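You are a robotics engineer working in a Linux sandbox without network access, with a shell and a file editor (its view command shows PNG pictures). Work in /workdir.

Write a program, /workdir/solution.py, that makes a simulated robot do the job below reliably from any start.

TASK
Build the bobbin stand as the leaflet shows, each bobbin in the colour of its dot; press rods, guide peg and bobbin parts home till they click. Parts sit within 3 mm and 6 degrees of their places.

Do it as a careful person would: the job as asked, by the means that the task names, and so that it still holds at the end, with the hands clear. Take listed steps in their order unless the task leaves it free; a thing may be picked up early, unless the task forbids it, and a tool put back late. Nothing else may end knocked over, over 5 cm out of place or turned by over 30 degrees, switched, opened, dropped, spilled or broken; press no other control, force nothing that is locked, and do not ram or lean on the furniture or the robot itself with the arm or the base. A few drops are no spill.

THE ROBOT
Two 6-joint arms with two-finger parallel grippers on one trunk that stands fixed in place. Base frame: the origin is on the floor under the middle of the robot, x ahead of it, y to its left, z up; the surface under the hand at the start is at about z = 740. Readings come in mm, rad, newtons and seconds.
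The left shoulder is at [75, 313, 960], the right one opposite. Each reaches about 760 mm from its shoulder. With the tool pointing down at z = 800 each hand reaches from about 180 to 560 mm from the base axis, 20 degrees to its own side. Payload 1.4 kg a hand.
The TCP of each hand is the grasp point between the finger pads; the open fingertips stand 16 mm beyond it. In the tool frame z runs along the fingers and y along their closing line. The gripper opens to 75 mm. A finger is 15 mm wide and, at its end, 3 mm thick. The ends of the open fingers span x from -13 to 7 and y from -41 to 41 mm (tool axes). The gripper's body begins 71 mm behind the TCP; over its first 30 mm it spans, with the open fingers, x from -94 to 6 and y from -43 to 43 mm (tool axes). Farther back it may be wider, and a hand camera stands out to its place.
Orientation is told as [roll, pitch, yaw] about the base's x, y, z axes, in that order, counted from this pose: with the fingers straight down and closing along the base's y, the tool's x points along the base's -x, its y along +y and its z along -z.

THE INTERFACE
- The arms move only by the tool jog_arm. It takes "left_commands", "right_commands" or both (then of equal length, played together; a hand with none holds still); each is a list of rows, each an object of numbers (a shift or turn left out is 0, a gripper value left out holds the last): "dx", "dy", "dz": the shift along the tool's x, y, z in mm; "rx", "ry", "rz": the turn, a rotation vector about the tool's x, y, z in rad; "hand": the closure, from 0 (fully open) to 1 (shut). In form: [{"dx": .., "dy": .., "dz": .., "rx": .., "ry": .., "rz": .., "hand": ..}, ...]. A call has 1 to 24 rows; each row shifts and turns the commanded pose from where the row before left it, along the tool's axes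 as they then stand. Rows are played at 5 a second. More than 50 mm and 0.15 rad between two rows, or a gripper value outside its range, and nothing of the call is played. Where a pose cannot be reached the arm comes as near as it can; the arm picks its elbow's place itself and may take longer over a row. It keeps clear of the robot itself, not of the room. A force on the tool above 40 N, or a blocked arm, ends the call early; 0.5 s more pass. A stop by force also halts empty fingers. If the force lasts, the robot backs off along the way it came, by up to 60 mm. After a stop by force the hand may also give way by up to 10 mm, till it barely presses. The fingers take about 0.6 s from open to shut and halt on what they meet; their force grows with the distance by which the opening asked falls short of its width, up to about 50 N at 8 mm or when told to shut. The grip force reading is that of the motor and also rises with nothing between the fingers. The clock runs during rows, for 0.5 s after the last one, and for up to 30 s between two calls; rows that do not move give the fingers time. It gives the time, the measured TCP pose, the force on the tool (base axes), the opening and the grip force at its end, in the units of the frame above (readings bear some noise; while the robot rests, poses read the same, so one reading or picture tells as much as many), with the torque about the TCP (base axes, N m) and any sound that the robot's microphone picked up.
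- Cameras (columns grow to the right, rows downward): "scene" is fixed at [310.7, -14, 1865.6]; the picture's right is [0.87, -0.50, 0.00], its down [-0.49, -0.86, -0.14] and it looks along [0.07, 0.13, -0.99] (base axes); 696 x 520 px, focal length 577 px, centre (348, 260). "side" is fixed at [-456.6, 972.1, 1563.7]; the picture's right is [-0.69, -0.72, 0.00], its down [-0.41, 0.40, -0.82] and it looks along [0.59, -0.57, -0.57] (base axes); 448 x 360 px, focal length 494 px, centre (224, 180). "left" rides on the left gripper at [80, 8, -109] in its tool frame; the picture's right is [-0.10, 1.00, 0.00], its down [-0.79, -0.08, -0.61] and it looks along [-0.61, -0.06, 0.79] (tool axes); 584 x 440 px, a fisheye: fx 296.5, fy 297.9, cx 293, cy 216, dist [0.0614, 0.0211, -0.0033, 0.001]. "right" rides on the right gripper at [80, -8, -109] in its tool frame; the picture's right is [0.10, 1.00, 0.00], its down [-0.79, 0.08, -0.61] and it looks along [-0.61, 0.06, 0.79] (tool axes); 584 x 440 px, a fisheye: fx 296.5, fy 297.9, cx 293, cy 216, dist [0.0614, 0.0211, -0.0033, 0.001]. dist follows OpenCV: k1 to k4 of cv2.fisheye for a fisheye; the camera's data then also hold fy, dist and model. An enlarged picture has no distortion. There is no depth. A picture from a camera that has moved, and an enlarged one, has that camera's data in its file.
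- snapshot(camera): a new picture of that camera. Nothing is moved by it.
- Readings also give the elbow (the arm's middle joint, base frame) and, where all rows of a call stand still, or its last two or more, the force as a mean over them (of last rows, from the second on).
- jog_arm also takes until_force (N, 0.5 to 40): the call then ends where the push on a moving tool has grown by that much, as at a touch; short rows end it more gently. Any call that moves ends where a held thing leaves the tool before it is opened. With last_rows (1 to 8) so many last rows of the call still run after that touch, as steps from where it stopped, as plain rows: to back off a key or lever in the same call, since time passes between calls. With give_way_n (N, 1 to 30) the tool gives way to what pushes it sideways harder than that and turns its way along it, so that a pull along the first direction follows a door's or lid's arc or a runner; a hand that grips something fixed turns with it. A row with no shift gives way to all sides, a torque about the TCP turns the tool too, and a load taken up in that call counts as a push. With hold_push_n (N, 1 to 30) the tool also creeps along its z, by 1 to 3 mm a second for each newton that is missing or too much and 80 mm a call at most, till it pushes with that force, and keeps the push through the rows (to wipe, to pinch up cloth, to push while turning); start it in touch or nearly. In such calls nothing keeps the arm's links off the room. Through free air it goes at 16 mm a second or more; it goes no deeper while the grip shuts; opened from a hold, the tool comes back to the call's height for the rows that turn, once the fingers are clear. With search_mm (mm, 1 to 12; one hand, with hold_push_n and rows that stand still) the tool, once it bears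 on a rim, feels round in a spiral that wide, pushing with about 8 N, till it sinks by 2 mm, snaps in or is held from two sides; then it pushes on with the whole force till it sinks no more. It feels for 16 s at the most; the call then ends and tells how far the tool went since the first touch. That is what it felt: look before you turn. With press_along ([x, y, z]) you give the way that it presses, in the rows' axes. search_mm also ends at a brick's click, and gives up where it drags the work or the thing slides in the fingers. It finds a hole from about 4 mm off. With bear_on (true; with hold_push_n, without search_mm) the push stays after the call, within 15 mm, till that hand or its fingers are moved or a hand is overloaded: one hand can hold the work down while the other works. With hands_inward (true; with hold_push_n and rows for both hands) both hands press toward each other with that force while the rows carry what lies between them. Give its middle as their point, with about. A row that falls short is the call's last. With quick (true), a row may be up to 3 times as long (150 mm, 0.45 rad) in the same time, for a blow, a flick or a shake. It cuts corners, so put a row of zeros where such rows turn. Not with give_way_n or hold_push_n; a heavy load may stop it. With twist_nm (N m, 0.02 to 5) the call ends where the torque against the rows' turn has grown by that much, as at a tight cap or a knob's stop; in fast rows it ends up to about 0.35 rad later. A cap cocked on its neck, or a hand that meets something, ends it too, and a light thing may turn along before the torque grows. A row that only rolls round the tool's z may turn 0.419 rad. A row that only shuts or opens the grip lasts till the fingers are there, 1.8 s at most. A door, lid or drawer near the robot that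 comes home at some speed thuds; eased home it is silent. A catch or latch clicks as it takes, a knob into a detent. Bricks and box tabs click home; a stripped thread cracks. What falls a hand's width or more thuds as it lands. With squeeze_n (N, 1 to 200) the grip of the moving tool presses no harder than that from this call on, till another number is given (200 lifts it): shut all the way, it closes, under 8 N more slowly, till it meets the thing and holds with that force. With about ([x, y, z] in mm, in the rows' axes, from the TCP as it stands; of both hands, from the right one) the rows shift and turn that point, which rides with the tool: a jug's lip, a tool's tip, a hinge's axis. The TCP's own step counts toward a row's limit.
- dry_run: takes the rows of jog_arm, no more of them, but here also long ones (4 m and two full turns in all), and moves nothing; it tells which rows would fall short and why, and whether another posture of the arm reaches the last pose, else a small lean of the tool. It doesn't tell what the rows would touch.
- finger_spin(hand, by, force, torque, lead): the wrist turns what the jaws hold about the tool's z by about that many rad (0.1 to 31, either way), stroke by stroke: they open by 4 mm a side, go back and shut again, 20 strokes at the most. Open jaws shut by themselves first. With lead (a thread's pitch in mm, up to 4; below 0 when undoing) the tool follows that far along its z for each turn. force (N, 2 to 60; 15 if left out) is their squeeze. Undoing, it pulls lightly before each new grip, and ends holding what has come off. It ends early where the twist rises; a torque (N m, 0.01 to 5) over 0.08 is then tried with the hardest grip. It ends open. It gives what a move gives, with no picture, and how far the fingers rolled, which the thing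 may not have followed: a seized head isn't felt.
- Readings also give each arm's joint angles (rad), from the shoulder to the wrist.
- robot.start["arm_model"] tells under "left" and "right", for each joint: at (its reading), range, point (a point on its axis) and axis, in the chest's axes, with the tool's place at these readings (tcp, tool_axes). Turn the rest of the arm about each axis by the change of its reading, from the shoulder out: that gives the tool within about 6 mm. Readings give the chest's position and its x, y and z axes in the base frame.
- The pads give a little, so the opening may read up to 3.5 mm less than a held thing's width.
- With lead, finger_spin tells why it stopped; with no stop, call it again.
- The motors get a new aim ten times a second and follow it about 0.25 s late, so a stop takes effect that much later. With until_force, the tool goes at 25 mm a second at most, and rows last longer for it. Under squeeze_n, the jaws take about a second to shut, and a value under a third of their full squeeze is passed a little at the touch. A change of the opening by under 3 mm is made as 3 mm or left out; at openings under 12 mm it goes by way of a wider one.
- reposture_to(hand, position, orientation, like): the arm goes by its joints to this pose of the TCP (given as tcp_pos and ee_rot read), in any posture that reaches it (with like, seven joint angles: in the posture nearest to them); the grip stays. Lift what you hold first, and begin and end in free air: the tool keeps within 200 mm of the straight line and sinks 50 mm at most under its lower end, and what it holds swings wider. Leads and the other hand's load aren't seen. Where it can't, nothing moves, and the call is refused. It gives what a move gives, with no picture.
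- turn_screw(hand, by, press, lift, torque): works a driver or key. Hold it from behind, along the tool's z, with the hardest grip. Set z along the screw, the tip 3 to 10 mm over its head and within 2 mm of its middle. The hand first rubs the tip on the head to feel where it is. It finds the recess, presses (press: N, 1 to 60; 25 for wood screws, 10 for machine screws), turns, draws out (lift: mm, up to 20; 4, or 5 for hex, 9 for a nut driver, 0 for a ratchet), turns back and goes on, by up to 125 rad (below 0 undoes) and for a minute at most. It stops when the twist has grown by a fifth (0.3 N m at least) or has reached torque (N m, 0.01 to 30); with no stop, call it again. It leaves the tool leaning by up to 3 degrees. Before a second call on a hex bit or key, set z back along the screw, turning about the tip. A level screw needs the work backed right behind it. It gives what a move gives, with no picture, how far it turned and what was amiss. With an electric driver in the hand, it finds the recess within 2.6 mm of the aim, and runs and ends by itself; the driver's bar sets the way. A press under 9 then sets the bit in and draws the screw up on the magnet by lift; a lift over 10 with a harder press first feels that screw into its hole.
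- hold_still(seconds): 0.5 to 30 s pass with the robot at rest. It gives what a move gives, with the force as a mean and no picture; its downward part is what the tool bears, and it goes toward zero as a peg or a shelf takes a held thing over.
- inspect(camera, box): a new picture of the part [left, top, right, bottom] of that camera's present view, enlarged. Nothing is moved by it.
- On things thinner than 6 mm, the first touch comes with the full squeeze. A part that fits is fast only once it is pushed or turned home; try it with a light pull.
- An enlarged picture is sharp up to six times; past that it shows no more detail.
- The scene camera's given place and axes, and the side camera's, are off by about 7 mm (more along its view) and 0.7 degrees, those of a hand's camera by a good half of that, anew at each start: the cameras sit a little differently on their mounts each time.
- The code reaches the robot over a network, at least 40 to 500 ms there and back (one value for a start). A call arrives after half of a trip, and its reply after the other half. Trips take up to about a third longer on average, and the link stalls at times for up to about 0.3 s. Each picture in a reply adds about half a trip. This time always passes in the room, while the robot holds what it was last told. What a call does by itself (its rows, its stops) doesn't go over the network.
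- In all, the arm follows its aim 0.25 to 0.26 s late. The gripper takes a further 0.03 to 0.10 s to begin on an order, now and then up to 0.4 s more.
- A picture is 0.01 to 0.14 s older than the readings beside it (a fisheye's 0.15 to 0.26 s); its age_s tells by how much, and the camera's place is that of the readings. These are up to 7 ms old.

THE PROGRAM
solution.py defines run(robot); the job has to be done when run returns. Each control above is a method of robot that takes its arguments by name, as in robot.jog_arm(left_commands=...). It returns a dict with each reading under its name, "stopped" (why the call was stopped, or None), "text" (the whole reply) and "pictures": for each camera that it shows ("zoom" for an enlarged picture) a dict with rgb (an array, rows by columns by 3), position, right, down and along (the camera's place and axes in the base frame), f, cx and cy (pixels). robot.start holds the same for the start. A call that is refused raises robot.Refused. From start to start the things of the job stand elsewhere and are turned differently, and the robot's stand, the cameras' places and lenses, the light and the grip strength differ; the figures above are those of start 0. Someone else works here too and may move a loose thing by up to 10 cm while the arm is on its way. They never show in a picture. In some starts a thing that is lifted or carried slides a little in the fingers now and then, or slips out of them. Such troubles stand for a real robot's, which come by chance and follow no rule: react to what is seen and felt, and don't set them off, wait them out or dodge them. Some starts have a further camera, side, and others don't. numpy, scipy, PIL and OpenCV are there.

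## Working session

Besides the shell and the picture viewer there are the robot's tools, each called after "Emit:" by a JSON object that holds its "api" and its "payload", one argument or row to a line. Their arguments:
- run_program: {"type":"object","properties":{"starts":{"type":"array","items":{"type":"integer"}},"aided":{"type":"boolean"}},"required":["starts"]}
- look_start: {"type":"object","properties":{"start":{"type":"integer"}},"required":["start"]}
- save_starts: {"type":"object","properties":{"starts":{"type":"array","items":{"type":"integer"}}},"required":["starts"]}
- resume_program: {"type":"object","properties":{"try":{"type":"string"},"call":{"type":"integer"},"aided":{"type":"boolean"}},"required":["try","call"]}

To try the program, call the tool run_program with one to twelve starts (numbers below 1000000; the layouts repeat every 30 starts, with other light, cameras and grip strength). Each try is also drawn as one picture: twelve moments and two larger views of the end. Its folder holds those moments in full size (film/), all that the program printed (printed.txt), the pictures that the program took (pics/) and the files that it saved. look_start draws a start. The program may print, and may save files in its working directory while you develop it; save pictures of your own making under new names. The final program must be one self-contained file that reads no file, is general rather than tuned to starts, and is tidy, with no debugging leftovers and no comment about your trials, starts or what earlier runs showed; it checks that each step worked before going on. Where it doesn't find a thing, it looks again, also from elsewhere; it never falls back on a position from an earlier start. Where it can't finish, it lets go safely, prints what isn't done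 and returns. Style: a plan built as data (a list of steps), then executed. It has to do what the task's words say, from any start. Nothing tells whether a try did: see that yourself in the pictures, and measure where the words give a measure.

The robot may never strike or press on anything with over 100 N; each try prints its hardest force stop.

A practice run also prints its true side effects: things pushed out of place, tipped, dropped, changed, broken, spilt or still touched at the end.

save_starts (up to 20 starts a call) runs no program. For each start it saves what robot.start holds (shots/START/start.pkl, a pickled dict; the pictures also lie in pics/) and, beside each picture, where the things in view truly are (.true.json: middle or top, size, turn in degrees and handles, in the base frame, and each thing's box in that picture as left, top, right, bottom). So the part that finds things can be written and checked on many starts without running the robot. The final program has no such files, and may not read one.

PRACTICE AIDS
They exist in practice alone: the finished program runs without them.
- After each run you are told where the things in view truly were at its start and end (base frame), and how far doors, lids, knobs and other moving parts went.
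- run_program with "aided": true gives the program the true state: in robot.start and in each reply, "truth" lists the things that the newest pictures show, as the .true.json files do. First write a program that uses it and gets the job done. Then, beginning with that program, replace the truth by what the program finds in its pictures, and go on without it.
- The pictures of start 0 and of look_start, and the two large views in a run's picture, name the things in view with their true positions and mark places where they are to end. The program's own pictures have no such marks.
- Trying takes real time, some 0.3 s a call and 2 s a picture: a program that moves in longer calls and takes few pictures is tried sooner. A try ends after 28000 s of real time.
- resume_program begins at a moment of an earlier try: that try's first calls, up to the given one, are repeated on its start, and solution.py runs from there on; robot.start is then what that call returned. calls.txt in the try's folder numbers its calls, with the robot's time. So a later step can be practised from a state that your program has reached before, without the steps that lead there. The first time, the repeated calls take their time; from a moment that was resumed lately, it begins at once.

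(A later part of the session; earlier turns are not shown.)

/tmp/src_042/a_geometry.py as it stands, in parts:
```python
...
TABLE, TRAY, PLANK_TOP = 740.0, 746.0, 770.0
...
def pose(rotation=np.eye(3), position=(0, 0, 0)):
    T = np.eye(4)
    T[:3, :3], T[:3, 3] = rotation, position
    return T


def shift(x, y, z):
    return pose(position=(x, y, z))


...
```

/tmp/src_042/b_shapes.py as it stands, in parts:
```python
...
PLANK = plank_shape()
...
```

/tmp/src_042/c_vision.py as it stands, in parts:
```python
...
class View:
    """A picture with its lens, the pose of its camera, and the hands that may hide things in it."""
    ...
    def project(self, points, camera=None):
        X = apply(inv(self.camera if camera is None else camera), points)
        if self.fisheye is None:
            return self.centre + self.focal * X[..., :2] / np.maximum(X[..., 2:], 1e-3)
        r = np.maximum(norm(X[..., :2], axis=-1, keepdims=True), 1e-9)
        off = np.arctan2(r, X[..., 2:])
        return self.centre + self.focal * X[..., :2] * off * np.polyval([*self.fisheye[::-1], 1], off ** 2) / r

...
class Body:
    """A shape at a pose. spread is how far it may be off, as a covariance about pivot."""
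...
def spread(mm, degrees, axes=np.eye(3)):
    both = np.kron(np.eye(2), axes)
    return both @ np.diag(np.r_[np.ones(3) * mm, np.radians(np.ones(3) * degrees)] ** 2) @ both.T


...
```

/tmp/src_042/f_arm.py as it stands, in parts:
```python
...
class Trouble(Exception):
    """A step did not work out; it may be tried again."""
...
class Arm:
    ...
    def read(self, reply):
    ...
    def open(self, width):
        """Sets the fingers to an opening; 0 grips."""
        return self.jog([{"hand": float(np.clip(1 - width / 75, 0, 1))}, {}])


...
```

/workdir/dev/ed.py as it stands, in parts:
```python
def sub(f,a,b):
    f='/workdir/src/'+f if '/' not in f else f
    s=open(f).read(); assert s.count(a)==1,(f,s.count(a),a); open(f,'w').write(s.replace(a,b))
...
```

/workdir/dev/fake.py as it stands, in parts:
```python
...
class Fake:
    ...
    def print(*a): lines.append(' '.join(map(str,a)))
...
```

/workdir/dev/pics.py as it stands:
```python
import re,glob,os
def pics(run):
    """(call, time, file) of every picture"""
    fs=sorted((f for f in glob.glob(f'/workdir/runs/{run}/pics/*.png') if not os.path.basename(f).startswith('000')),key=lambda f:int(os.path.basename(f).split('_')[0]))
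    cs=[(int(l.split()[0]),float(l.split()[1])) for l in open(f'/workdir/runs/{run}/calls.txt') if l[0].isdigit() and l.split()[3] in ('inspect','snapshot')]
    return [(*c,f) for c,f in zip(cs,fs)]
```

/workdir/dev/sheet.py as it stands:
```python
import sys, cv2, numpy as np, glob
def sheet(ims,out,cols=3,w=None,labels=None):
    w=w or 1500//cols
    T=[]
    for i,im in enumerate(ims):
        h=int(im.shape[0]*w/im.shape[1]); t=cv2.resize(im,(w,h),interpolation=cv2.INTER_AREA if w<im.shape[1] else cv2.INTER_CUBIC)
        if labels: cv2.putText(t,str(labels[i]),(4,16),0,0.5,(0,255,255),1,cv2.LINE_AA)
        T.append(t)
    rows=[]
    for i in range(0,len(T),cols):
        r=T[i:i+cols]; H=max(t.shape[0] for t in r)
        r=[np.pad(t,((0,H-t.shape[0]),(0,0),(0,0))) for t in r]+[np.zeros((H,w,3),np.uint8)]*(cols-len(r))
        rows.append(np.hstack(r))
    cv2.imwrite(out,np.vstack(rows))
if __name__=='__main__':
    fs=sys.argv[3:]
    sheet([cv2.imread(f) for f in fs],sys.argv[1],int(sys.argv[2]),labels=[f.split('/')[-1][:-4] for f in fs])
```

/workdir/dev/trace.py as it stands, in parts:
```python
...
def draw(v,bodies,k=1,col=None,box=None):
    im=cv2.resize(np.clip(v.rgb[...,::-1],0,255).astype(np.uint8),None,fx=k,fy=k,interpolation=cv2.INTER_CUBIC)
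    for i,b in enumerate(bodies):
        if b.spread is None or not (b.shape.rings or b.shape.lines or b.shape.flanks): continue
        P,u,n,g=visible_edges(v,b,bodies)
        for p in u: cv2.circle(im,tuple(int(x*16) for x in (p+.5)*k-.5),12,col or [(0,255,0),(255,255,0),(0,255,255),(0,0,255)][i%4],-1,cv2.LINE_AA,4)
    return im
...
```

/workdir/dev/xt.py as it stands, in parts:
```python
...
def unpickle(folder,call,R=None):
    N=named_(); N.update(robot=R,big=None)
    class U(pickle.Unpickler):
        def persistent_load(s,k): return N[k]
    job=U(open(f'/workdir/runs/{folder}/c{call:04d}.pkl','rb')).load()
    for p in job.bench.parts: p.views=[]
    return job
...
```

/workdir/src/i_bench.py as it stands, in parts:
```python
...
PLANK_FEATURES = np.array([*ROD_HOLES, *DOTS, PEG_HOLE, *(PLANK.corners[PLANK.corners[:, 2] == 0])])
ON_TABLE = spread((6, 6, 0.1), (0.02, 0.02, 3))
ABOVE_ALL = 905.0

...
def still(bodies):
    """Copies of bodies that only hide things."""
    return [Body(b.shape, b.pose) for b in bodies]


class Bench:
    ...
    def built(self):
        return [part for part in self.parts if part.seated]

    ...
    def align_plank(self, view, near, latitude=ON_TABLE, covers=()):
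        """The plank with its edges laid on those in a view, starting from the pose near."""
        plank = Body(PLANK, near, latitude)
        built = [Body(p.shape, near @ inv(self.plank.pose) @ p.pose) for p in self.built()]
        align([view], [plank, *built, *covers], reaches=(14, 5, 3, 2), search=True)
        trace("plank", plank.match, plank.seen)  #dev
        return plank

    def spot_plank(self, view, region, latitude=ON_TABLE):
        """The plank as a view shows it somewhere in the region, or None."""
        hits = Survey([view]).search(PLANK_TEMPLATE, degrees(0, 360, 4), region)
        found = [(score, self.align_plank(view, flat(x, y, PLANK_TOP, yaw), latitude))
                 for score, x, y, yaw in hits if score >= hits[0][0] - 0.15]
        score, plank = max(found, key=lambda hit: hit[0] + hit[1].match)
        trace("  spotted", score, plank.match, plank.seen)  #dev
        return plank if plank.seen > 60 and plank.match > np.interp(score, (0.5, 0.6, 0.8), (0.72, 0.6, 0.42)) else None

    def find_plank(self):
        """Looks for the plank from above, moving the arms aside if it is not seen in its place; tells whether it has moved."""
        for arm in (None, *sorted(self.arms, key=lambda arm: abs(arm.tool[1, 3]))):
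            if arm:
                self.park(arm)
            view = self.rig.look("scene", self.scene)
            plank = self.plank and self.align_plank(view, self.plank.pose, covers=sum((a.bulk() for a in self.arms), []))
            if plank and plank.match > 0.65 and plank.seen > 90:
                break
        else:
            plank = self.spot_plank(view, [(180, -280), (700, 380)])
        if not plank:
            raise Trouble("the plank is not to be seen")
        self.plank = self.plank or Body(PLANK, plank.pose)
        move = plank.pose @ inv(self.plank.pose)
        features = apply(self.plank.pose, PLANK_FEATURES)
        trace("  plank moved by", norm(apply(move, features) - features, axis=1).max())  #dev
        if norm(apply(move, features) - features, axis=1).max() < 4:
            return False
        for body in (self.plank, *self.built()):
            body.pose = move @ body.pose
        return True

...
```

```bash
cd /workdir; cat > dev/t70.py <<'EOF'
exec(open('dev/lib.py').read()); exec(open('dev/trace.py').read()); exec(open('dev/xt.py').read().split('run_=run')[0]); exec(open('dev/pics.py').read())
import json,sys
from PIL import Image
def trace(*a): pass
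def load(f):
    pic=json.load(open(f[:-4]+'.json')); pic['rgb']=np.array(Image.open(f).convert('RGB')); return pic
if __name__=='__main__':
  ims=[]
  for folder,call in (('042_start73',617),('042_start68',None)):
    call=call or int(sorted(glob.glob(f'runs/{folder}/c*.pkl'))[-2][-8:-4])
    job=unpickle(folder,call); b=job.bench
    f=[f for c,t,f in pics(folder) if 'scene' in f and c<call+60][-1]
    v=View(load(f),b.scene.camera,[],b.scene.mat); pl=b.align_plank(v,b.plank.pose); print(pl.match,pl.seen)
    u=v.project(pl.pose[:3,3]).astype(int)*5
    for bodies in ([],[pl,*still(b.built())]): ims.append(draw(v,bodies,5)[u[1]-250:u[1]+250,u[0]-350:u[0]+350])
  cv2.imwrite('/tmp/s.png',np.vstack([np.hstack(ims[:2]),np.hstack(ims[2:])]))
EOF
python dev/t70.py
```

```text
0.5843373493975904 166
0.8072289156626506 166
```

View /tmp/s.png

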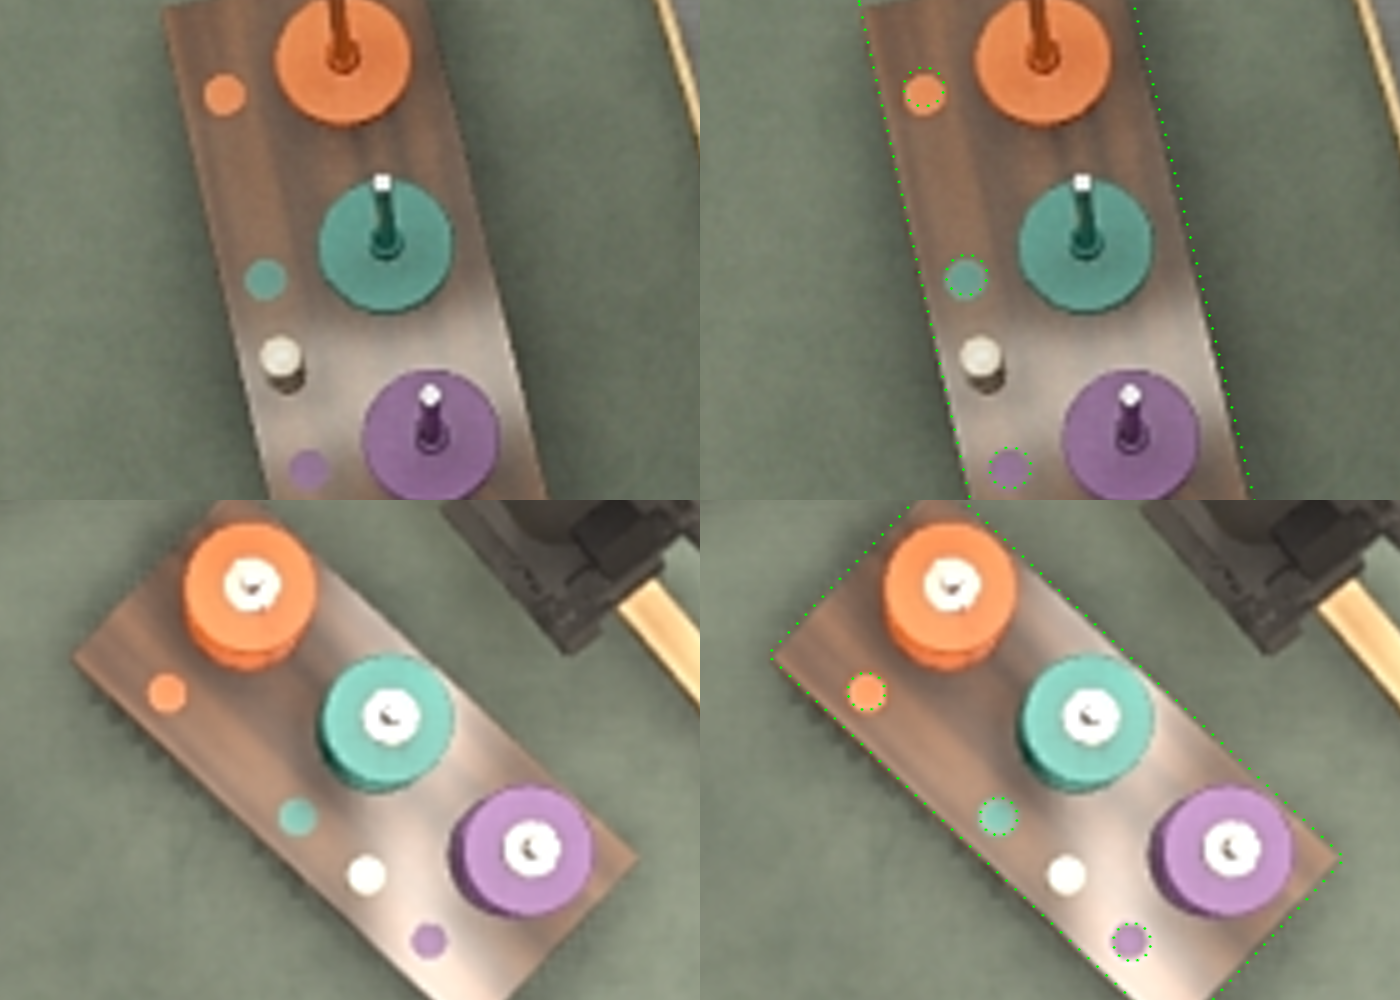

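```bash
cd /workdir; python - <<'EOF'
import sys; sys.path.insert(0,'dev')
from ed import *
sub('i_bench.py','(0.72, 0.6, 0.42)','(0.72, 0.6, 0.5)')
sub('i_bench.py','''            plank = self.spot_plank(view, [(180, -280), (700, 380)])
        if not plank:
            raise Trouble("the plank is not to be seen")
        self.plank = self.plank or Body(PLANK, plank.pose)
''','''            plank = self.spot_plank(view, [(180, -280), (700, 380)], ON_TABLE if self.plank else AT_ANY_HEIGHT)
        if not plank:
            raise Trouble("the plank is not to be seen")
        if not self.plank:
            level = shift(0, 0, PLANK_TOP - plank.pose[2, 3])
            self.scene.camera, plank.pose = level @ self.scene.camera, level @ plank.pose
            self.plank = Body(PLANK, plank.pose)
''')
sub('i_bench.py','''tells whether it has moved."""
        for arm in (None''','''tells whether it has moved.

        The plank's size at first sight sets the height of the camera right.
        """
        for arm in (None''')
sub('i_bench.py','ON_TABLE = spread((6, 6, 0.1), (0.02, 0.02, 3))\n','ON_TABLE, AT_ANY_HEIGHT = (spread((6, 6, up), (0.02, 0.02, 3)) for up in (0.1, 18))\n')
EOF
cat > dev/t71.py <<'EOF'
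exec(open('dev/t70.py').read().split("if __name__")[0])
for d in sorted(glob.glob('runs/04[02]_start*')):
    folder=d[5:]; call=int(sorted(glob.glob(f'{d}/c*.pkl'))[0][-8:-4]); b=unpickle(folder,call).bench
    f=[f for c,t,f in pics(folder) if 'scene' in f][2]
    v=View(load(f),b.scene.camera,[],b.scene.mat); R=[(180, -280), (700, 380)]
    A=b.spot_plank(v,R); B=b.spot_plank(v,R,AT_ANY_HEIGHT)
    print(folder[-2:],A and round(A.match,2),B and (round(B.match,2),round(B.pose[2,3]-770,1)),end=' | ',flush=True)
EOF
python dev/t71.py | sed 's/np.float64//g; s/[()]//g'
```

```text
30 0.99 1.0, -2.7 | 31 1.0 1.0, -2.3 | 32 0.95 0.98, -13.7 | 33 1.0 1.0, -1.6 | 35 0.95 1.0, -12.6 | 37 0.94 0.94, 2.0 | 39 0.99 0.99, -1.0 | 41 1.0 1.0, -3.9 | 43 1.0 1.0, -3.7 | 44 0.95 0.98, -12.2 | 48 1.0 1.0, -2.7 | 49 0.97 1.0, 10.9 | 61 1.0 1.0, -4.2 | 64 0.99 0.99, -5.6 | 65 1.0 1.0, -6.3 | 66 1.0 1.0, 2.0 | 68 0.86 1.0, -23.9 | 70 0.9 0.99, -16.8 | 72 0.99 1.0, 3.9 | 73 0.71 1.0, -21.9 | 75 1.0 1.0, -4.5 | 76 1.0 1.0, 3.0 | 77 1.0 1.0, -2.2 | 78 0.88 0.99, -13.1 | 
```

```bash
cd /workdir; f=runs/042_start65/trace.txt; n=$(grep -n "^DROP" $f | head -1 | cut -d: -f1); sed -n "$((n-8)),$((n+28))p" $f | grep -v "^plank\|plank moved" | sed 's/  */ /g' | cut -c1-130
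```

```text
settle [-0.08 -0.14 0.11 0.11 -0.02 0.02] 0.2
grip 6.9 [-1.49 1.02 0.24]
feel 0.55 58 [-0.51 1. 0.15 -0.38 0.04 0.14]
feel 0.71 65 [-0.51 1.08 -0.19 -0.36 0.24 0.08]
 slides [27. 16. 14. 15. 13. 9. 8. 5.]
 pic 49
CHECKPOINT 497 cpu 221
 followed [ -2. -3. 12. -15. -3. 4.]
DROP rod [564.17 -8.34 804.89] [ 0.02 -0.02 1. ]
TROUBLE dev drop of the rod
 followed [ 3. 4. 4. -4. 7. 7.]
 followed [-10. -0. 1. -10. 29. -0.]
feel 0.47 58 [-0.12 -0.16 0.09 -0.66 -0.46 0.98]
feel 0.45 56 [-0.05 -0.2 -0.75 -0.65 -0.25 1.07]
feel 0.6 40 [ -8.5 -0.41 -5.96 -0.29 -26.63 0.13]
 slides [10. -0. 1. 0. 1. -0. -1. -0.]
 pic 50
watch 0.92 1610 [458.73 7.69 863.2 ]
 followed [ 0. -4. -4. -6. -6. -6.]
 slides [ 9. -15. 0. -23. -30. -12. -17. -17.]
measure 0.35 161 0.94 684 [ 0.1 -1.8 0.2 0.2 -0.2 0. ] [-0.2 0.2 0.2 0.1 0. -0.1]
 pic 51
feel 0.43 60 [ 0.04 -0.05 0.13 -0.11 0.03 0.18]
feel 0.51 53 [-1.74 -0.06 3.14 -0.13 2.78 0.15]
feel 0.64 42 [ -2.31 -0.31 -3.81 0.61 -32.39 -0.35]
 slides [14. 1. 1. 0. 1. 1. -1. 2.]
 pic 52
 slides [12. 4. 6. 17. 16. 5. -2. 5.]
measure 0.49 155 0.94 680 [-0. -1.7 0.1 0.1 -0.2 0. ] [-0.1 0.3 0.3 0.1 -0. -0.1]
 pic 53
 in hand [ 4.8 0.59 21.89 1.24 -2.03 -0.52]
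 offset [[ 20.87 -50.52 49.6 ]] [-18.01 27.96]
 slides [-10. -24. -18. -32. -18. -17. -30. -30.]
measure 0.25 179 0.94 716 [-0.7 -1.7 0.9 0.3 -0.1 0.2] [-0.6 0.1 -0.5 0. -0. 0. ]
 pic 54
```

```bash
cd /workdir; for s in 61 64; do f=runs/042_start$s/trace.txt; n=$(grep -n "not to be seen in the fing" $f | head -1 | cut -d: -f1); m=$(head -$n $f | grep -n "^===" | tail -1 | cut -d: -f1); sed -n "$m,${n}p" $f | grep -v "^plank\|plank moved\|^settle\|followed\|neighb" | sed 's/  */ /g' | awk '/^ pic/{printf " #%s",$2;next}{printf "\n%s",$0}' | cut -c1-100; echo; done
```

```text
=== teal core right -3.17 30 -60 seat 940.3
round 0.82 73 [-2.36 -1.05 -0.08]
sharpen teal core 0.73 0.51 569 [ 0.25 -0.17 -0.43 -0.24 -0.94 0. ] #75
sharpen teal core 0.6 0.53 908 [-0.19 1.03 0.21 0.16 0.09 0. ] #76
grip 31.7 [-0.71 -0.2 1.37]
feel 0.65 348 [-0.22 -0.34 1.34 -0.12 0.17 -0.49]
 slides [123. -60. -66. -76.] #77
CHECKPOINT 615 cpu 136
feel 0.15 299 [ 2.07 0.55 -0.04 0.5 -1.51 1.48]
feel 0.2 310 [ 2.55 0.22 6.11 -0.3 -20.26 -0.47]
feel 0.13 264 [-13.52 -0.64 11.58 -0.27 -16.76 -2.15]
 slides [-45. -73. -90. -73.] #78
watch 0.52 1258 [270.56 81.98 976.53]
 slides [ -90. -123. -101. -84.]
measure 0.23 545 0.93 95 [-1. 1.5 1.7 0.1 -0.1 -0.1] [-1. -0.1 0.3 -0.7 -0.1 0.2] #79
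feel 0.18 302 [ 1.85 0.56 0.19 0.59 -0.73 1.61]
feel 0.17 282 [ -1.24 0.04 7.28 -0.33 -19.9 -0.99]
feel 0.12 262 [ -8.88 -1.61 4.55 -0.7 -10.56 -4.17]
 slides [-37. -57. -76. -68.] #80
 slides [ -81. -124. -100. -94.]
measure 0.15 529 0.94 95 [-1. 1.5 1.7 0.1 -0.1 -0.1] [-0.9 -0.1 0.1 -0.7 -0.1 0.2] #81
TROUBLE the teal core is not to be seen in the fingers


=== purple end left -0.54 12 35 seat 1205.2
round 0.9 124 [0.89 2.07 0.45]
sharpen purple end 0.8 0.45 991 [-0.3 -0.01 0.11 -0. 0.11 -0. ] #93
sharpen purple end 0.78 0.81 1443 [ 0.57 -0.21 0.15 0. 0.06 -0. ] #94
grip 21.1 [-0.12 0.08 0.44]
feel 0.14 406 [ 2.55 0.12 0.91 -0.01 -6.51 -0.07]
feel 0.13 410 [ 2.94 0.15 1.06 -0.09 -8.59 -0.02]
feel 0.22 444 [ 6.78 -0.4 -0.51 -0.82 -13.29 0.46] #95
CHECKPOINT 790 cpu 178
feel 0.11 407 [ 2.67 0.09 0.74 -0.02 -6.54 -0.05]
feel 0.13 423 [ 5.64 -0.17 -0.99 -0.48 -9.85 0.29]
feel 0.18 438 [ 6.87 -0.36 -0.92 -0.68 -12.71 0.4 ] #96
watch 0.21 1395 [471.05 -45.03 984.14]
measure 0.18 879 1.0 48 [-0.9 0.9 0.1 0.1 0. 0.1] [-0.2 -0.6 -0.7 0. 0. 0. ] #97
feel 0.11 407 [ 2.55 0.01 0.93 -0.01 -6.64 -0.01]
feel 0.14 403 [ 2.9 -2.08 -1.76 -4.93 -8.97 3.3 ]
feel 0.24 471 [ 8.65 -0.94 -1.33 -1.46 -15.48 0.93] #98
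measure 0.17 874 0.98 48 [-1.1 0.9 0.4 0.2 0. 0.1] [-0.4 -0.1 0.5 -0. 0. -0.1] #99
TROUBLE the purple end is not to be seen in the fingers
```

```bash
cd /workdir && wc -l src/*.py
```

```text
   165 src/a_geometry.py
   179 src/b_shapes.py
   171 src/c_vision.py
    80 src/d_model.py
   102 src/e_room.py
   205 src/f_arm.py
   147 src/g_find.py
    29 src/gg_yarn.py
   194 src/h_plan.py
    38 src/hh_lies.py
   498 src/i_bench.py
   320 src/j_hands.py
   229 src/k_job.py
  2357 total
```

```bash
cd /workdir && cat src/j_hands.py
```

```text
# --------------------------------------------------- taking and fitting parts

PECKS = np.r_[[(0, 0), (0, 0)], ring(1.1, n=3), ring(2.0, n=4)]
STAR = np.r_[[(0, 0)], ring(1, n=6)[[0, 3, 1, 4, 2, 5]], [(0, 0)]] @ np.eye(2, 3)
STROKE, TURNING_HEIGHT, LIGHT_PUSH = 0.52, 5.0, 2.0


class Hand:
    """What an arm does with a part."""

    def __init__(self, bench, arm):
        self.bench, self.arm = bench, arm

    def where(self):
        """The held part's pose by the arm's readings."""
        return self.arm.tool @ self.arm.load.pose

    def take(self, part, move, rise):
        arm, bench = self.arm, self.bench
        part.pose, hold = move.pick.tool @ move.grasp.pose, inv(move.grasp.pose)
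        bench.set_fingers(arm, move.pick.opening)
        bench.make_room(arm, move.pick.tool, shift(0, 0, rise) @ move.pick.tool)
        ready = move.pick.tool @ shift(0, 0, -BACK_OFF)
        bench.travel(arm, ready)
        self.make_sure(part, hold)
        try:
            self.approach(part, hold)
            arm.open(0)
            trace("grip", arm.width, arm.force)  #dev
            if not -5 < arm.width - move.grasp.width < 3:
                raise Trouble(f"the grip on the {part} is {arm.width:.0f} mm wide")
        except Trouble:
            part.lost = True
            arm.open(move.pick.opening)
            arm.straight(ready, step=8)
            raise
        arm.held, arm.load = part, Load(part.shape, inv(arm.tool) @ part.pose)
        check(arm.straight(shift(0, 0, rise) @ arm.tool, step=5))
        self.feel()

    def make_sure(self, part, hold):
        """Checks from nearby that a part and those around it lie as they did when the hold was planned."""
        planned = part.pose
        self.bench.relocate(self.arm, part)
        if norm(untwist(inv(planned) @ part.pose)[3:]) > 0.12 or leeway(self.arm.model.rough(part.pose @ hold)) < 0.03:
            raise Trouble(f"the {part} lies otherwise than it seemed")

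    def approach(self, part, hold):
        """Brings the open fingers around a part, looking again as they get nearer."""
        arm = self.arm
        arm.settle(part.pose @ hold @ shift(0, 0, -24), 2.0)
        self.bench.sharpen(arm, part, 2, 3)
        arm.settle(part.pose @ hold @ shift(0, 0, -9), 1.3)
        arm.settle(part.pose @ hold, 1.0, tries=4)

    def feel(self):
        """Finds how the held part sits in the fingers."""
        arm, probes = self.arm, []
        self.check_grip()
        at = self.where()
        view = arm.look(apply(at, arm.load.shape.corners))
        for wide in (1, 3, 6):
            latitude = spread(np.array([2, 0.7, 2]) * wide, np.array([1.5, 4, 1.5]) * wide, arm.tool[:3, :3])
            probes.append(Body(arm.load.shape, at, latitude, inv(arm.load.pose)[:3, 3]))
            align([view], probes[-1:], reaches=(16 + 8 * wide, 8, 3, 2), search=True)
            trace("feel", probes[-1].match, probes[-1].seen, deg(untwist(inv(arm.tool) @ probes[-1].pose @ inv(arm.load.pose))))  #dev
            if probes[-1].match > 0.65:
                break
        best = slid_down([view], max(probes, key=lambda probe: probe.match - 0.08 * probes.index(probe)), at)
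        show("feel", [view], [best])  #dev
        if best.match > 0.3:
            arm.load = Load(arm.load.shape, inv(arm.tool) @ best.pose)

    def check_grip(self):
        if self.arm.width < 3:
            raise Trouble(f"the {self.arm.held} has slipped from the fingers")

    def set_down(self, tool, opening, rise):
        """Lets go of the held part at a pose of the tool."""
        arm, part = self.arm, self.arm.held
        self.bench.make_room(arm, tool)
        self.bench.travel(arm, shift(0, 0, rise) @ tool)
        self.check_grip()
        arm.straight(shift(0, 0, -2.5) @ tool, step=4, rest=1)
        part.pose, part.views = tool @ arm.load.pose, []
        part.lost = part.overturned
        self.release(opening)

    def release(self, opening):
        arm = self.arm
        arm.open(opening)
        arm.held = arm.load = None
        check(arm.straight(arm.tool @ shift(0, 0, -12), step=4))
        check(arm.straight(arm.tool @ shift(0, 0, 12 - BACK_OFF), step=12))


class Guide:
    """Leads a held part down onto its seat. Heights count from the seat."""

    def __init__(self, hand, step, planned):
        self.hand, self.bench, self.arm, self.part = hand, hand.bench, hand.arm, hand.arm.held
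        self.step, self.planned, self.gates = step, planned, [gate - step.seat[2] for gate in step.gates]
        self.foot = UP * self.part.kind.height * (planned[2, 2] < 0)
        self.feet = self.foot + np.outer((-88, 88) if self.part.kind is RAIL_KIND else (0,), EX)
        self.seat, self.clicks, self.way, self.force = apply(planned, self.foot), self.arm.rig.clicks, 0, 0
        self.part.pose = planned

    @property
    def clicked(self):
        return self.arm.rig.clicks > self.clicks

    def goal(self, height, aside=(0, 0)):
        turn = self.planned[:3, :3]
        if self.part.kind is not RAIL_KIND:
            turn = swing(self.part.pose[:3, 2], self.planned[:3, 2]) @ self.part.pose[:3, :3]
        return pose(turn, self.seat + (*aside, height) - turn @ self.foot)

    def tool(self, height, aside=(0, 0)):
        return self.goal(height, aside) @ inv(self.arm.load.pose)

    def offset(self):
        """Where the foot is, counted from the seat."""
        return apply(self.hand.where(), self.foot) - self.seat

    def height(self):
        return self.offset()[2]

    def passes(self, height):
        """The poses that the tool will pass or aim at from a height on."""
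        arm, home = self.arm, self.tool(0)
        strained = arm.model.strained(arm.posture(home), apply(arm.load.pose, self.foot), -0.8 * self.step.force * UP)
        way_down = [self.tool(h) for h in np.linspace(height, 0, int(height / 45) + 2)]
        return [*way_down, arm.model.tool(strained), home @ shift(0, 0, -BACK_OFF)]

    def hover(self):
        top = self.tool(self.gates[0] + HOVER)
        self.bench.make_room(self.arm, *self.passes(self.gates[0] + HOVER))
        self.bench.travel(self.arm, top)
        self.hand.feel()

    def watch(self, height):
        """Has the other hand look at where the foot comes to a height."""
        across = 12 * unit(self.arm.tool[:3, 0] * (1, 1, 0))
        mouths = apply(self.goal(height), self.feet)
        points = np.array([mouth + side * across + up * UP for mouth in mouths for side in (-1, 1) for up in (2, 12, 24)])
        self.bench.watch(self.arm.other, points, self.passes(height + 4))

    def look(self, height):
        """Measures with both hands' cameras where the part is in the fingers and over the stand."""
        arm = self.arm
        for again in (False, True):
            if again:
                self.hand.feel()
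            self.hand.check_grip()
            focus = np.r_[apply(self.hand.where(), self.part.shape.corners), apply(self.goal(height - 20), self.feet)]
            probe = self.bench.measure(self.part, self.hand.where(), focus)
            if probe.match > 0.45:
                break
        else:
            raise Trouble(f"the {self.part} is not to be seen in the fingers")
        trace("  in hand", deg(untwist(inv(arm.tool) @ probe.pose @ inv(arm.load.pose))))  #dev
        self.part.pose, arm.load = probe.pose, Load(probe.shape, inv(arm.tool) @ probe.pose)
        trace("  offset", apply(probe.pose, self.feet) - apply(self.planned, self.feet), np.degrees(probe.pose[:2, 2]))  #dev

    def sink(self, height):
        """Goes down to a height, looking again whenever the part meets with resistance."""
        for _ in range(5):
            if self.height() < height + 4 or not self.arm.straight(self.tool(height), step=12, until_force=12)["stopped"]:
                return
            self.look(self.height())
        raise Trouble(f"the {self.part} catches on its way down")

    def thread(self, height):
        """Brings the foot past a rim at a height, pecking round about if it catches."""
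        arm = self.arm
        self.watch(height)
        if height + 12 < self.height() < height + HOVER + 10:
            self.look(height)
        self.sink(height + 6)
        for attempt, aside in enumerate(PECKS):
            if attempt % 2 == 0 or attempt == 1:
                self.look(height)
            arm.settle(self.tool(height + 2.5, aside), 1.0 if height == self.gates[0] else 1.8, apply(arm.load.pose, self.feet))
            if self.dip(height, aside):
                return
            check(arm.straight(self.tool(height + 5, self.offset()[:2]), self.tool(height + 5, aside), step=4))
        raise Trouble(f"the {self.part} does not go in")

    def astray(self):
        return norm(self.offset()[:2]) > 7.5

    def dip(self, rim, aside):
        """Tries to get the foot past a rim, gently at first and then with a growing push; tells whether it did."""
        for depth in (4, 8):
            check(self.arm.straight(self.tool(rim - depth, aside), step=1.5))
            trace("  dip", rim - depth, self.height(), self.arm.force)  #dev
            if self.height() > rim - 1.5:
                break
        if self.height() > rim - 5:
            for force, sway in ((1.5, 2), (5, 2), (8, 2.5)):
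                if self.height() > rim - 5 and not self.clicked and not self.astray():
                    self.bear(force, sway, aside)
            self.ease()
        return self.height() < rim - 4 and not self.astray() or self.clicked

    def bear(self, force, sway=0.0, aside=None):
        """Pushes the foot straight down, and sways it to all sides meanwhile (both in N)."""
        arm, offset = self.arm, self.offset()
        tool, foot = self.tool(offset[2], offset[:2] if aside is None else aside), apply(arm.load.pose, self.foot)
        if force > self.force and norm(offset[:2]) > 12:
            raise Trouble(f"the {self.part} is not over its place")
        if force > self.force and self.bench.room_to_press(arm, tool, foot, force) < 0:
            raise Trouble(f"there is no room to press the {self.part}")
        self.force = force
        check(arm.push(tool, foot, *((sway * STAR if sway else np.zeros((1, 3))) - force * UP)))
        trace("  bear", force, sway, self.offset(), arm.force, self.clicked)  #dev

    def ease(self):
        while self.force > LIGHT_PUSH:
            self.bear(max(self.force - 8, LIGHT_PUSH))

    def press(self, sway, probing):
        """Pushes the part home with a growing force and eases off again; when probing, only if it stands proud at first."""
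        check(self.arm.straight(self.tool(max(self.height() - 12, 0)), step=3, rest=1))
        for force in range(4, self.step.force + 1, 4):
            if self.clicked or force == 8 and probing and self.height() < 2.2:
                break
            self.bear(force, sway * (force <= 8))
        self.ease()

    def about(self, turn):
        return shift(*self.seat) @ flat(0, 0, 0, turn) @ shift(*-self.seat)

    def free_turn(self, way):
        """How far the hand can go round the seat one way."""
        clutter, model = self.bench.clutter(), self.arm.model
        for turn in np.linspace(0, 2 * STROKE, 9):
            tools = [self.about(way * (turn + STROKE / 4)) @ self.tool(height) for height in (0, TURNING_HEIGHT)]
            if any(leeway(model.rough(T)) < 0.08 or clutter.slack(model, T, self.arm.width + 14, enough=2) < 1 for T in tools):
                break
        return turn

    def orbit(self, turn, height):
        self.part.pose = self.about(turn) @ self.part.pose
        check(self.arm.straight(self.tool(height), step=6))

    def turn_on(self):
        """Raises the part a little and turns it on, from a new grip farther back if the hand has no room."""
        arm, rooms = self.arm, {way: self.free_turn(way) for way in (1, -1)}
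        way = self.way = self.way or max(rooms, key=rooms.get)
        back = min(rooms[-way], STROKE) * (rooms[way] < 0.45 * STROKE)
        ahead = min(back + rooms[way], STROKE)
        trace("  turn on", rooms[1], rooms[-1], way, back, ahead)  #dev
        self.bench.make_room(arm, *(self.about(way * turn) @ self.tool(0) for turn in np.linspace(-back, max(ahead - back, 0), 5)))
        if back:
            arm.open(arm.width + 14)
            try:
                self.orbit(-way * back, self.height())
                arm.settle(self.tool(0), 1.5)
            finally:
                arm.open(0)
            self.hand.feel()
        check(arm.straight(self.tool(TURNING_HEIGHT), step=3))
        self.orbit(way * ahead, TURNING_HEIGHT)
        self.watch(0)
        self.look(0)

    def lead(self):
        """Threads the part and presses it home. A keyed part that sinks in without a click is turned till its key takes."""
        jams, turns, proud = 0, 0, False
        for attempt in itertools.count():
            for gate in self.gates:
                if self.height() > gate - 2.5:
                    self.thread(gate)
            if self.height() > 20:
                self.watch(0)
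                self.sink(12)
                self.look(0)
            self.press(sway=1.5 * proud * jams, probing=self.step.keyed and not proud)
            if self.clicked:
                return
            self.look(0)
            proud = self.height() > 1.5
            jams += proud
            if jams == 3:
                break
            if proud:
                continue
            if self.step.keyed and turns < 6:
                turns += 1
                self.turn_on()
            elif attempt or not self.step.clicks:
                return
        if self.height() > 2:
            raise Trouble(f"the {self.part} does not go home")

    def verify(self):
        """Checks by sight that a part which has been let go sits on its seat."""
        part, home = self.part, self.part.pose
        probe = self.bench.measure(part, home, apply(home, part.shape.corners))
        miss = norm(apply(probe.pose, self.feet) - apply(home, self.feet), axis=1).max()
        trace("verify", str(part), probe.match, miss, np.degrees(angle(probe.pose[:3, 2], home[:3, 2])))  #dev
        if probe.match < 0.4 or miss > 2.6 or angle(probe.pose[:3, 2], home[:3, 2]) > 0.09:
            part.pose, part.lost = probe.pose, probe.match < 0.4
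            raise Trouble(f"the {part} does not sit in its place")

    def break_off(self):
        """Lifts a part that is barely in clear of the stand; one that is threaded is lowered and let go."""
        arm, top = self.arm, self.gates[0]
        if norm(self.offset()[:2]) > 15 or self.height() > top + 12:
            return
        deep = self.height() < top - 9 and not self.astray()
        with contextlib.suppress(Trouble):
            arm.straight(arm.tool, step=5)
            arm.straight(shift(0, 0, (0 if deep else top + 15) - self.height()) @ arm.tool, step=5, until_force=8 if deep else 15)
        if self.height() < top - 2:
            self.part.pose, self.part.lost, self.part.views = self.hand.where(), self.height() > 12, []
            self.hand.release(arm.width + 14)
```

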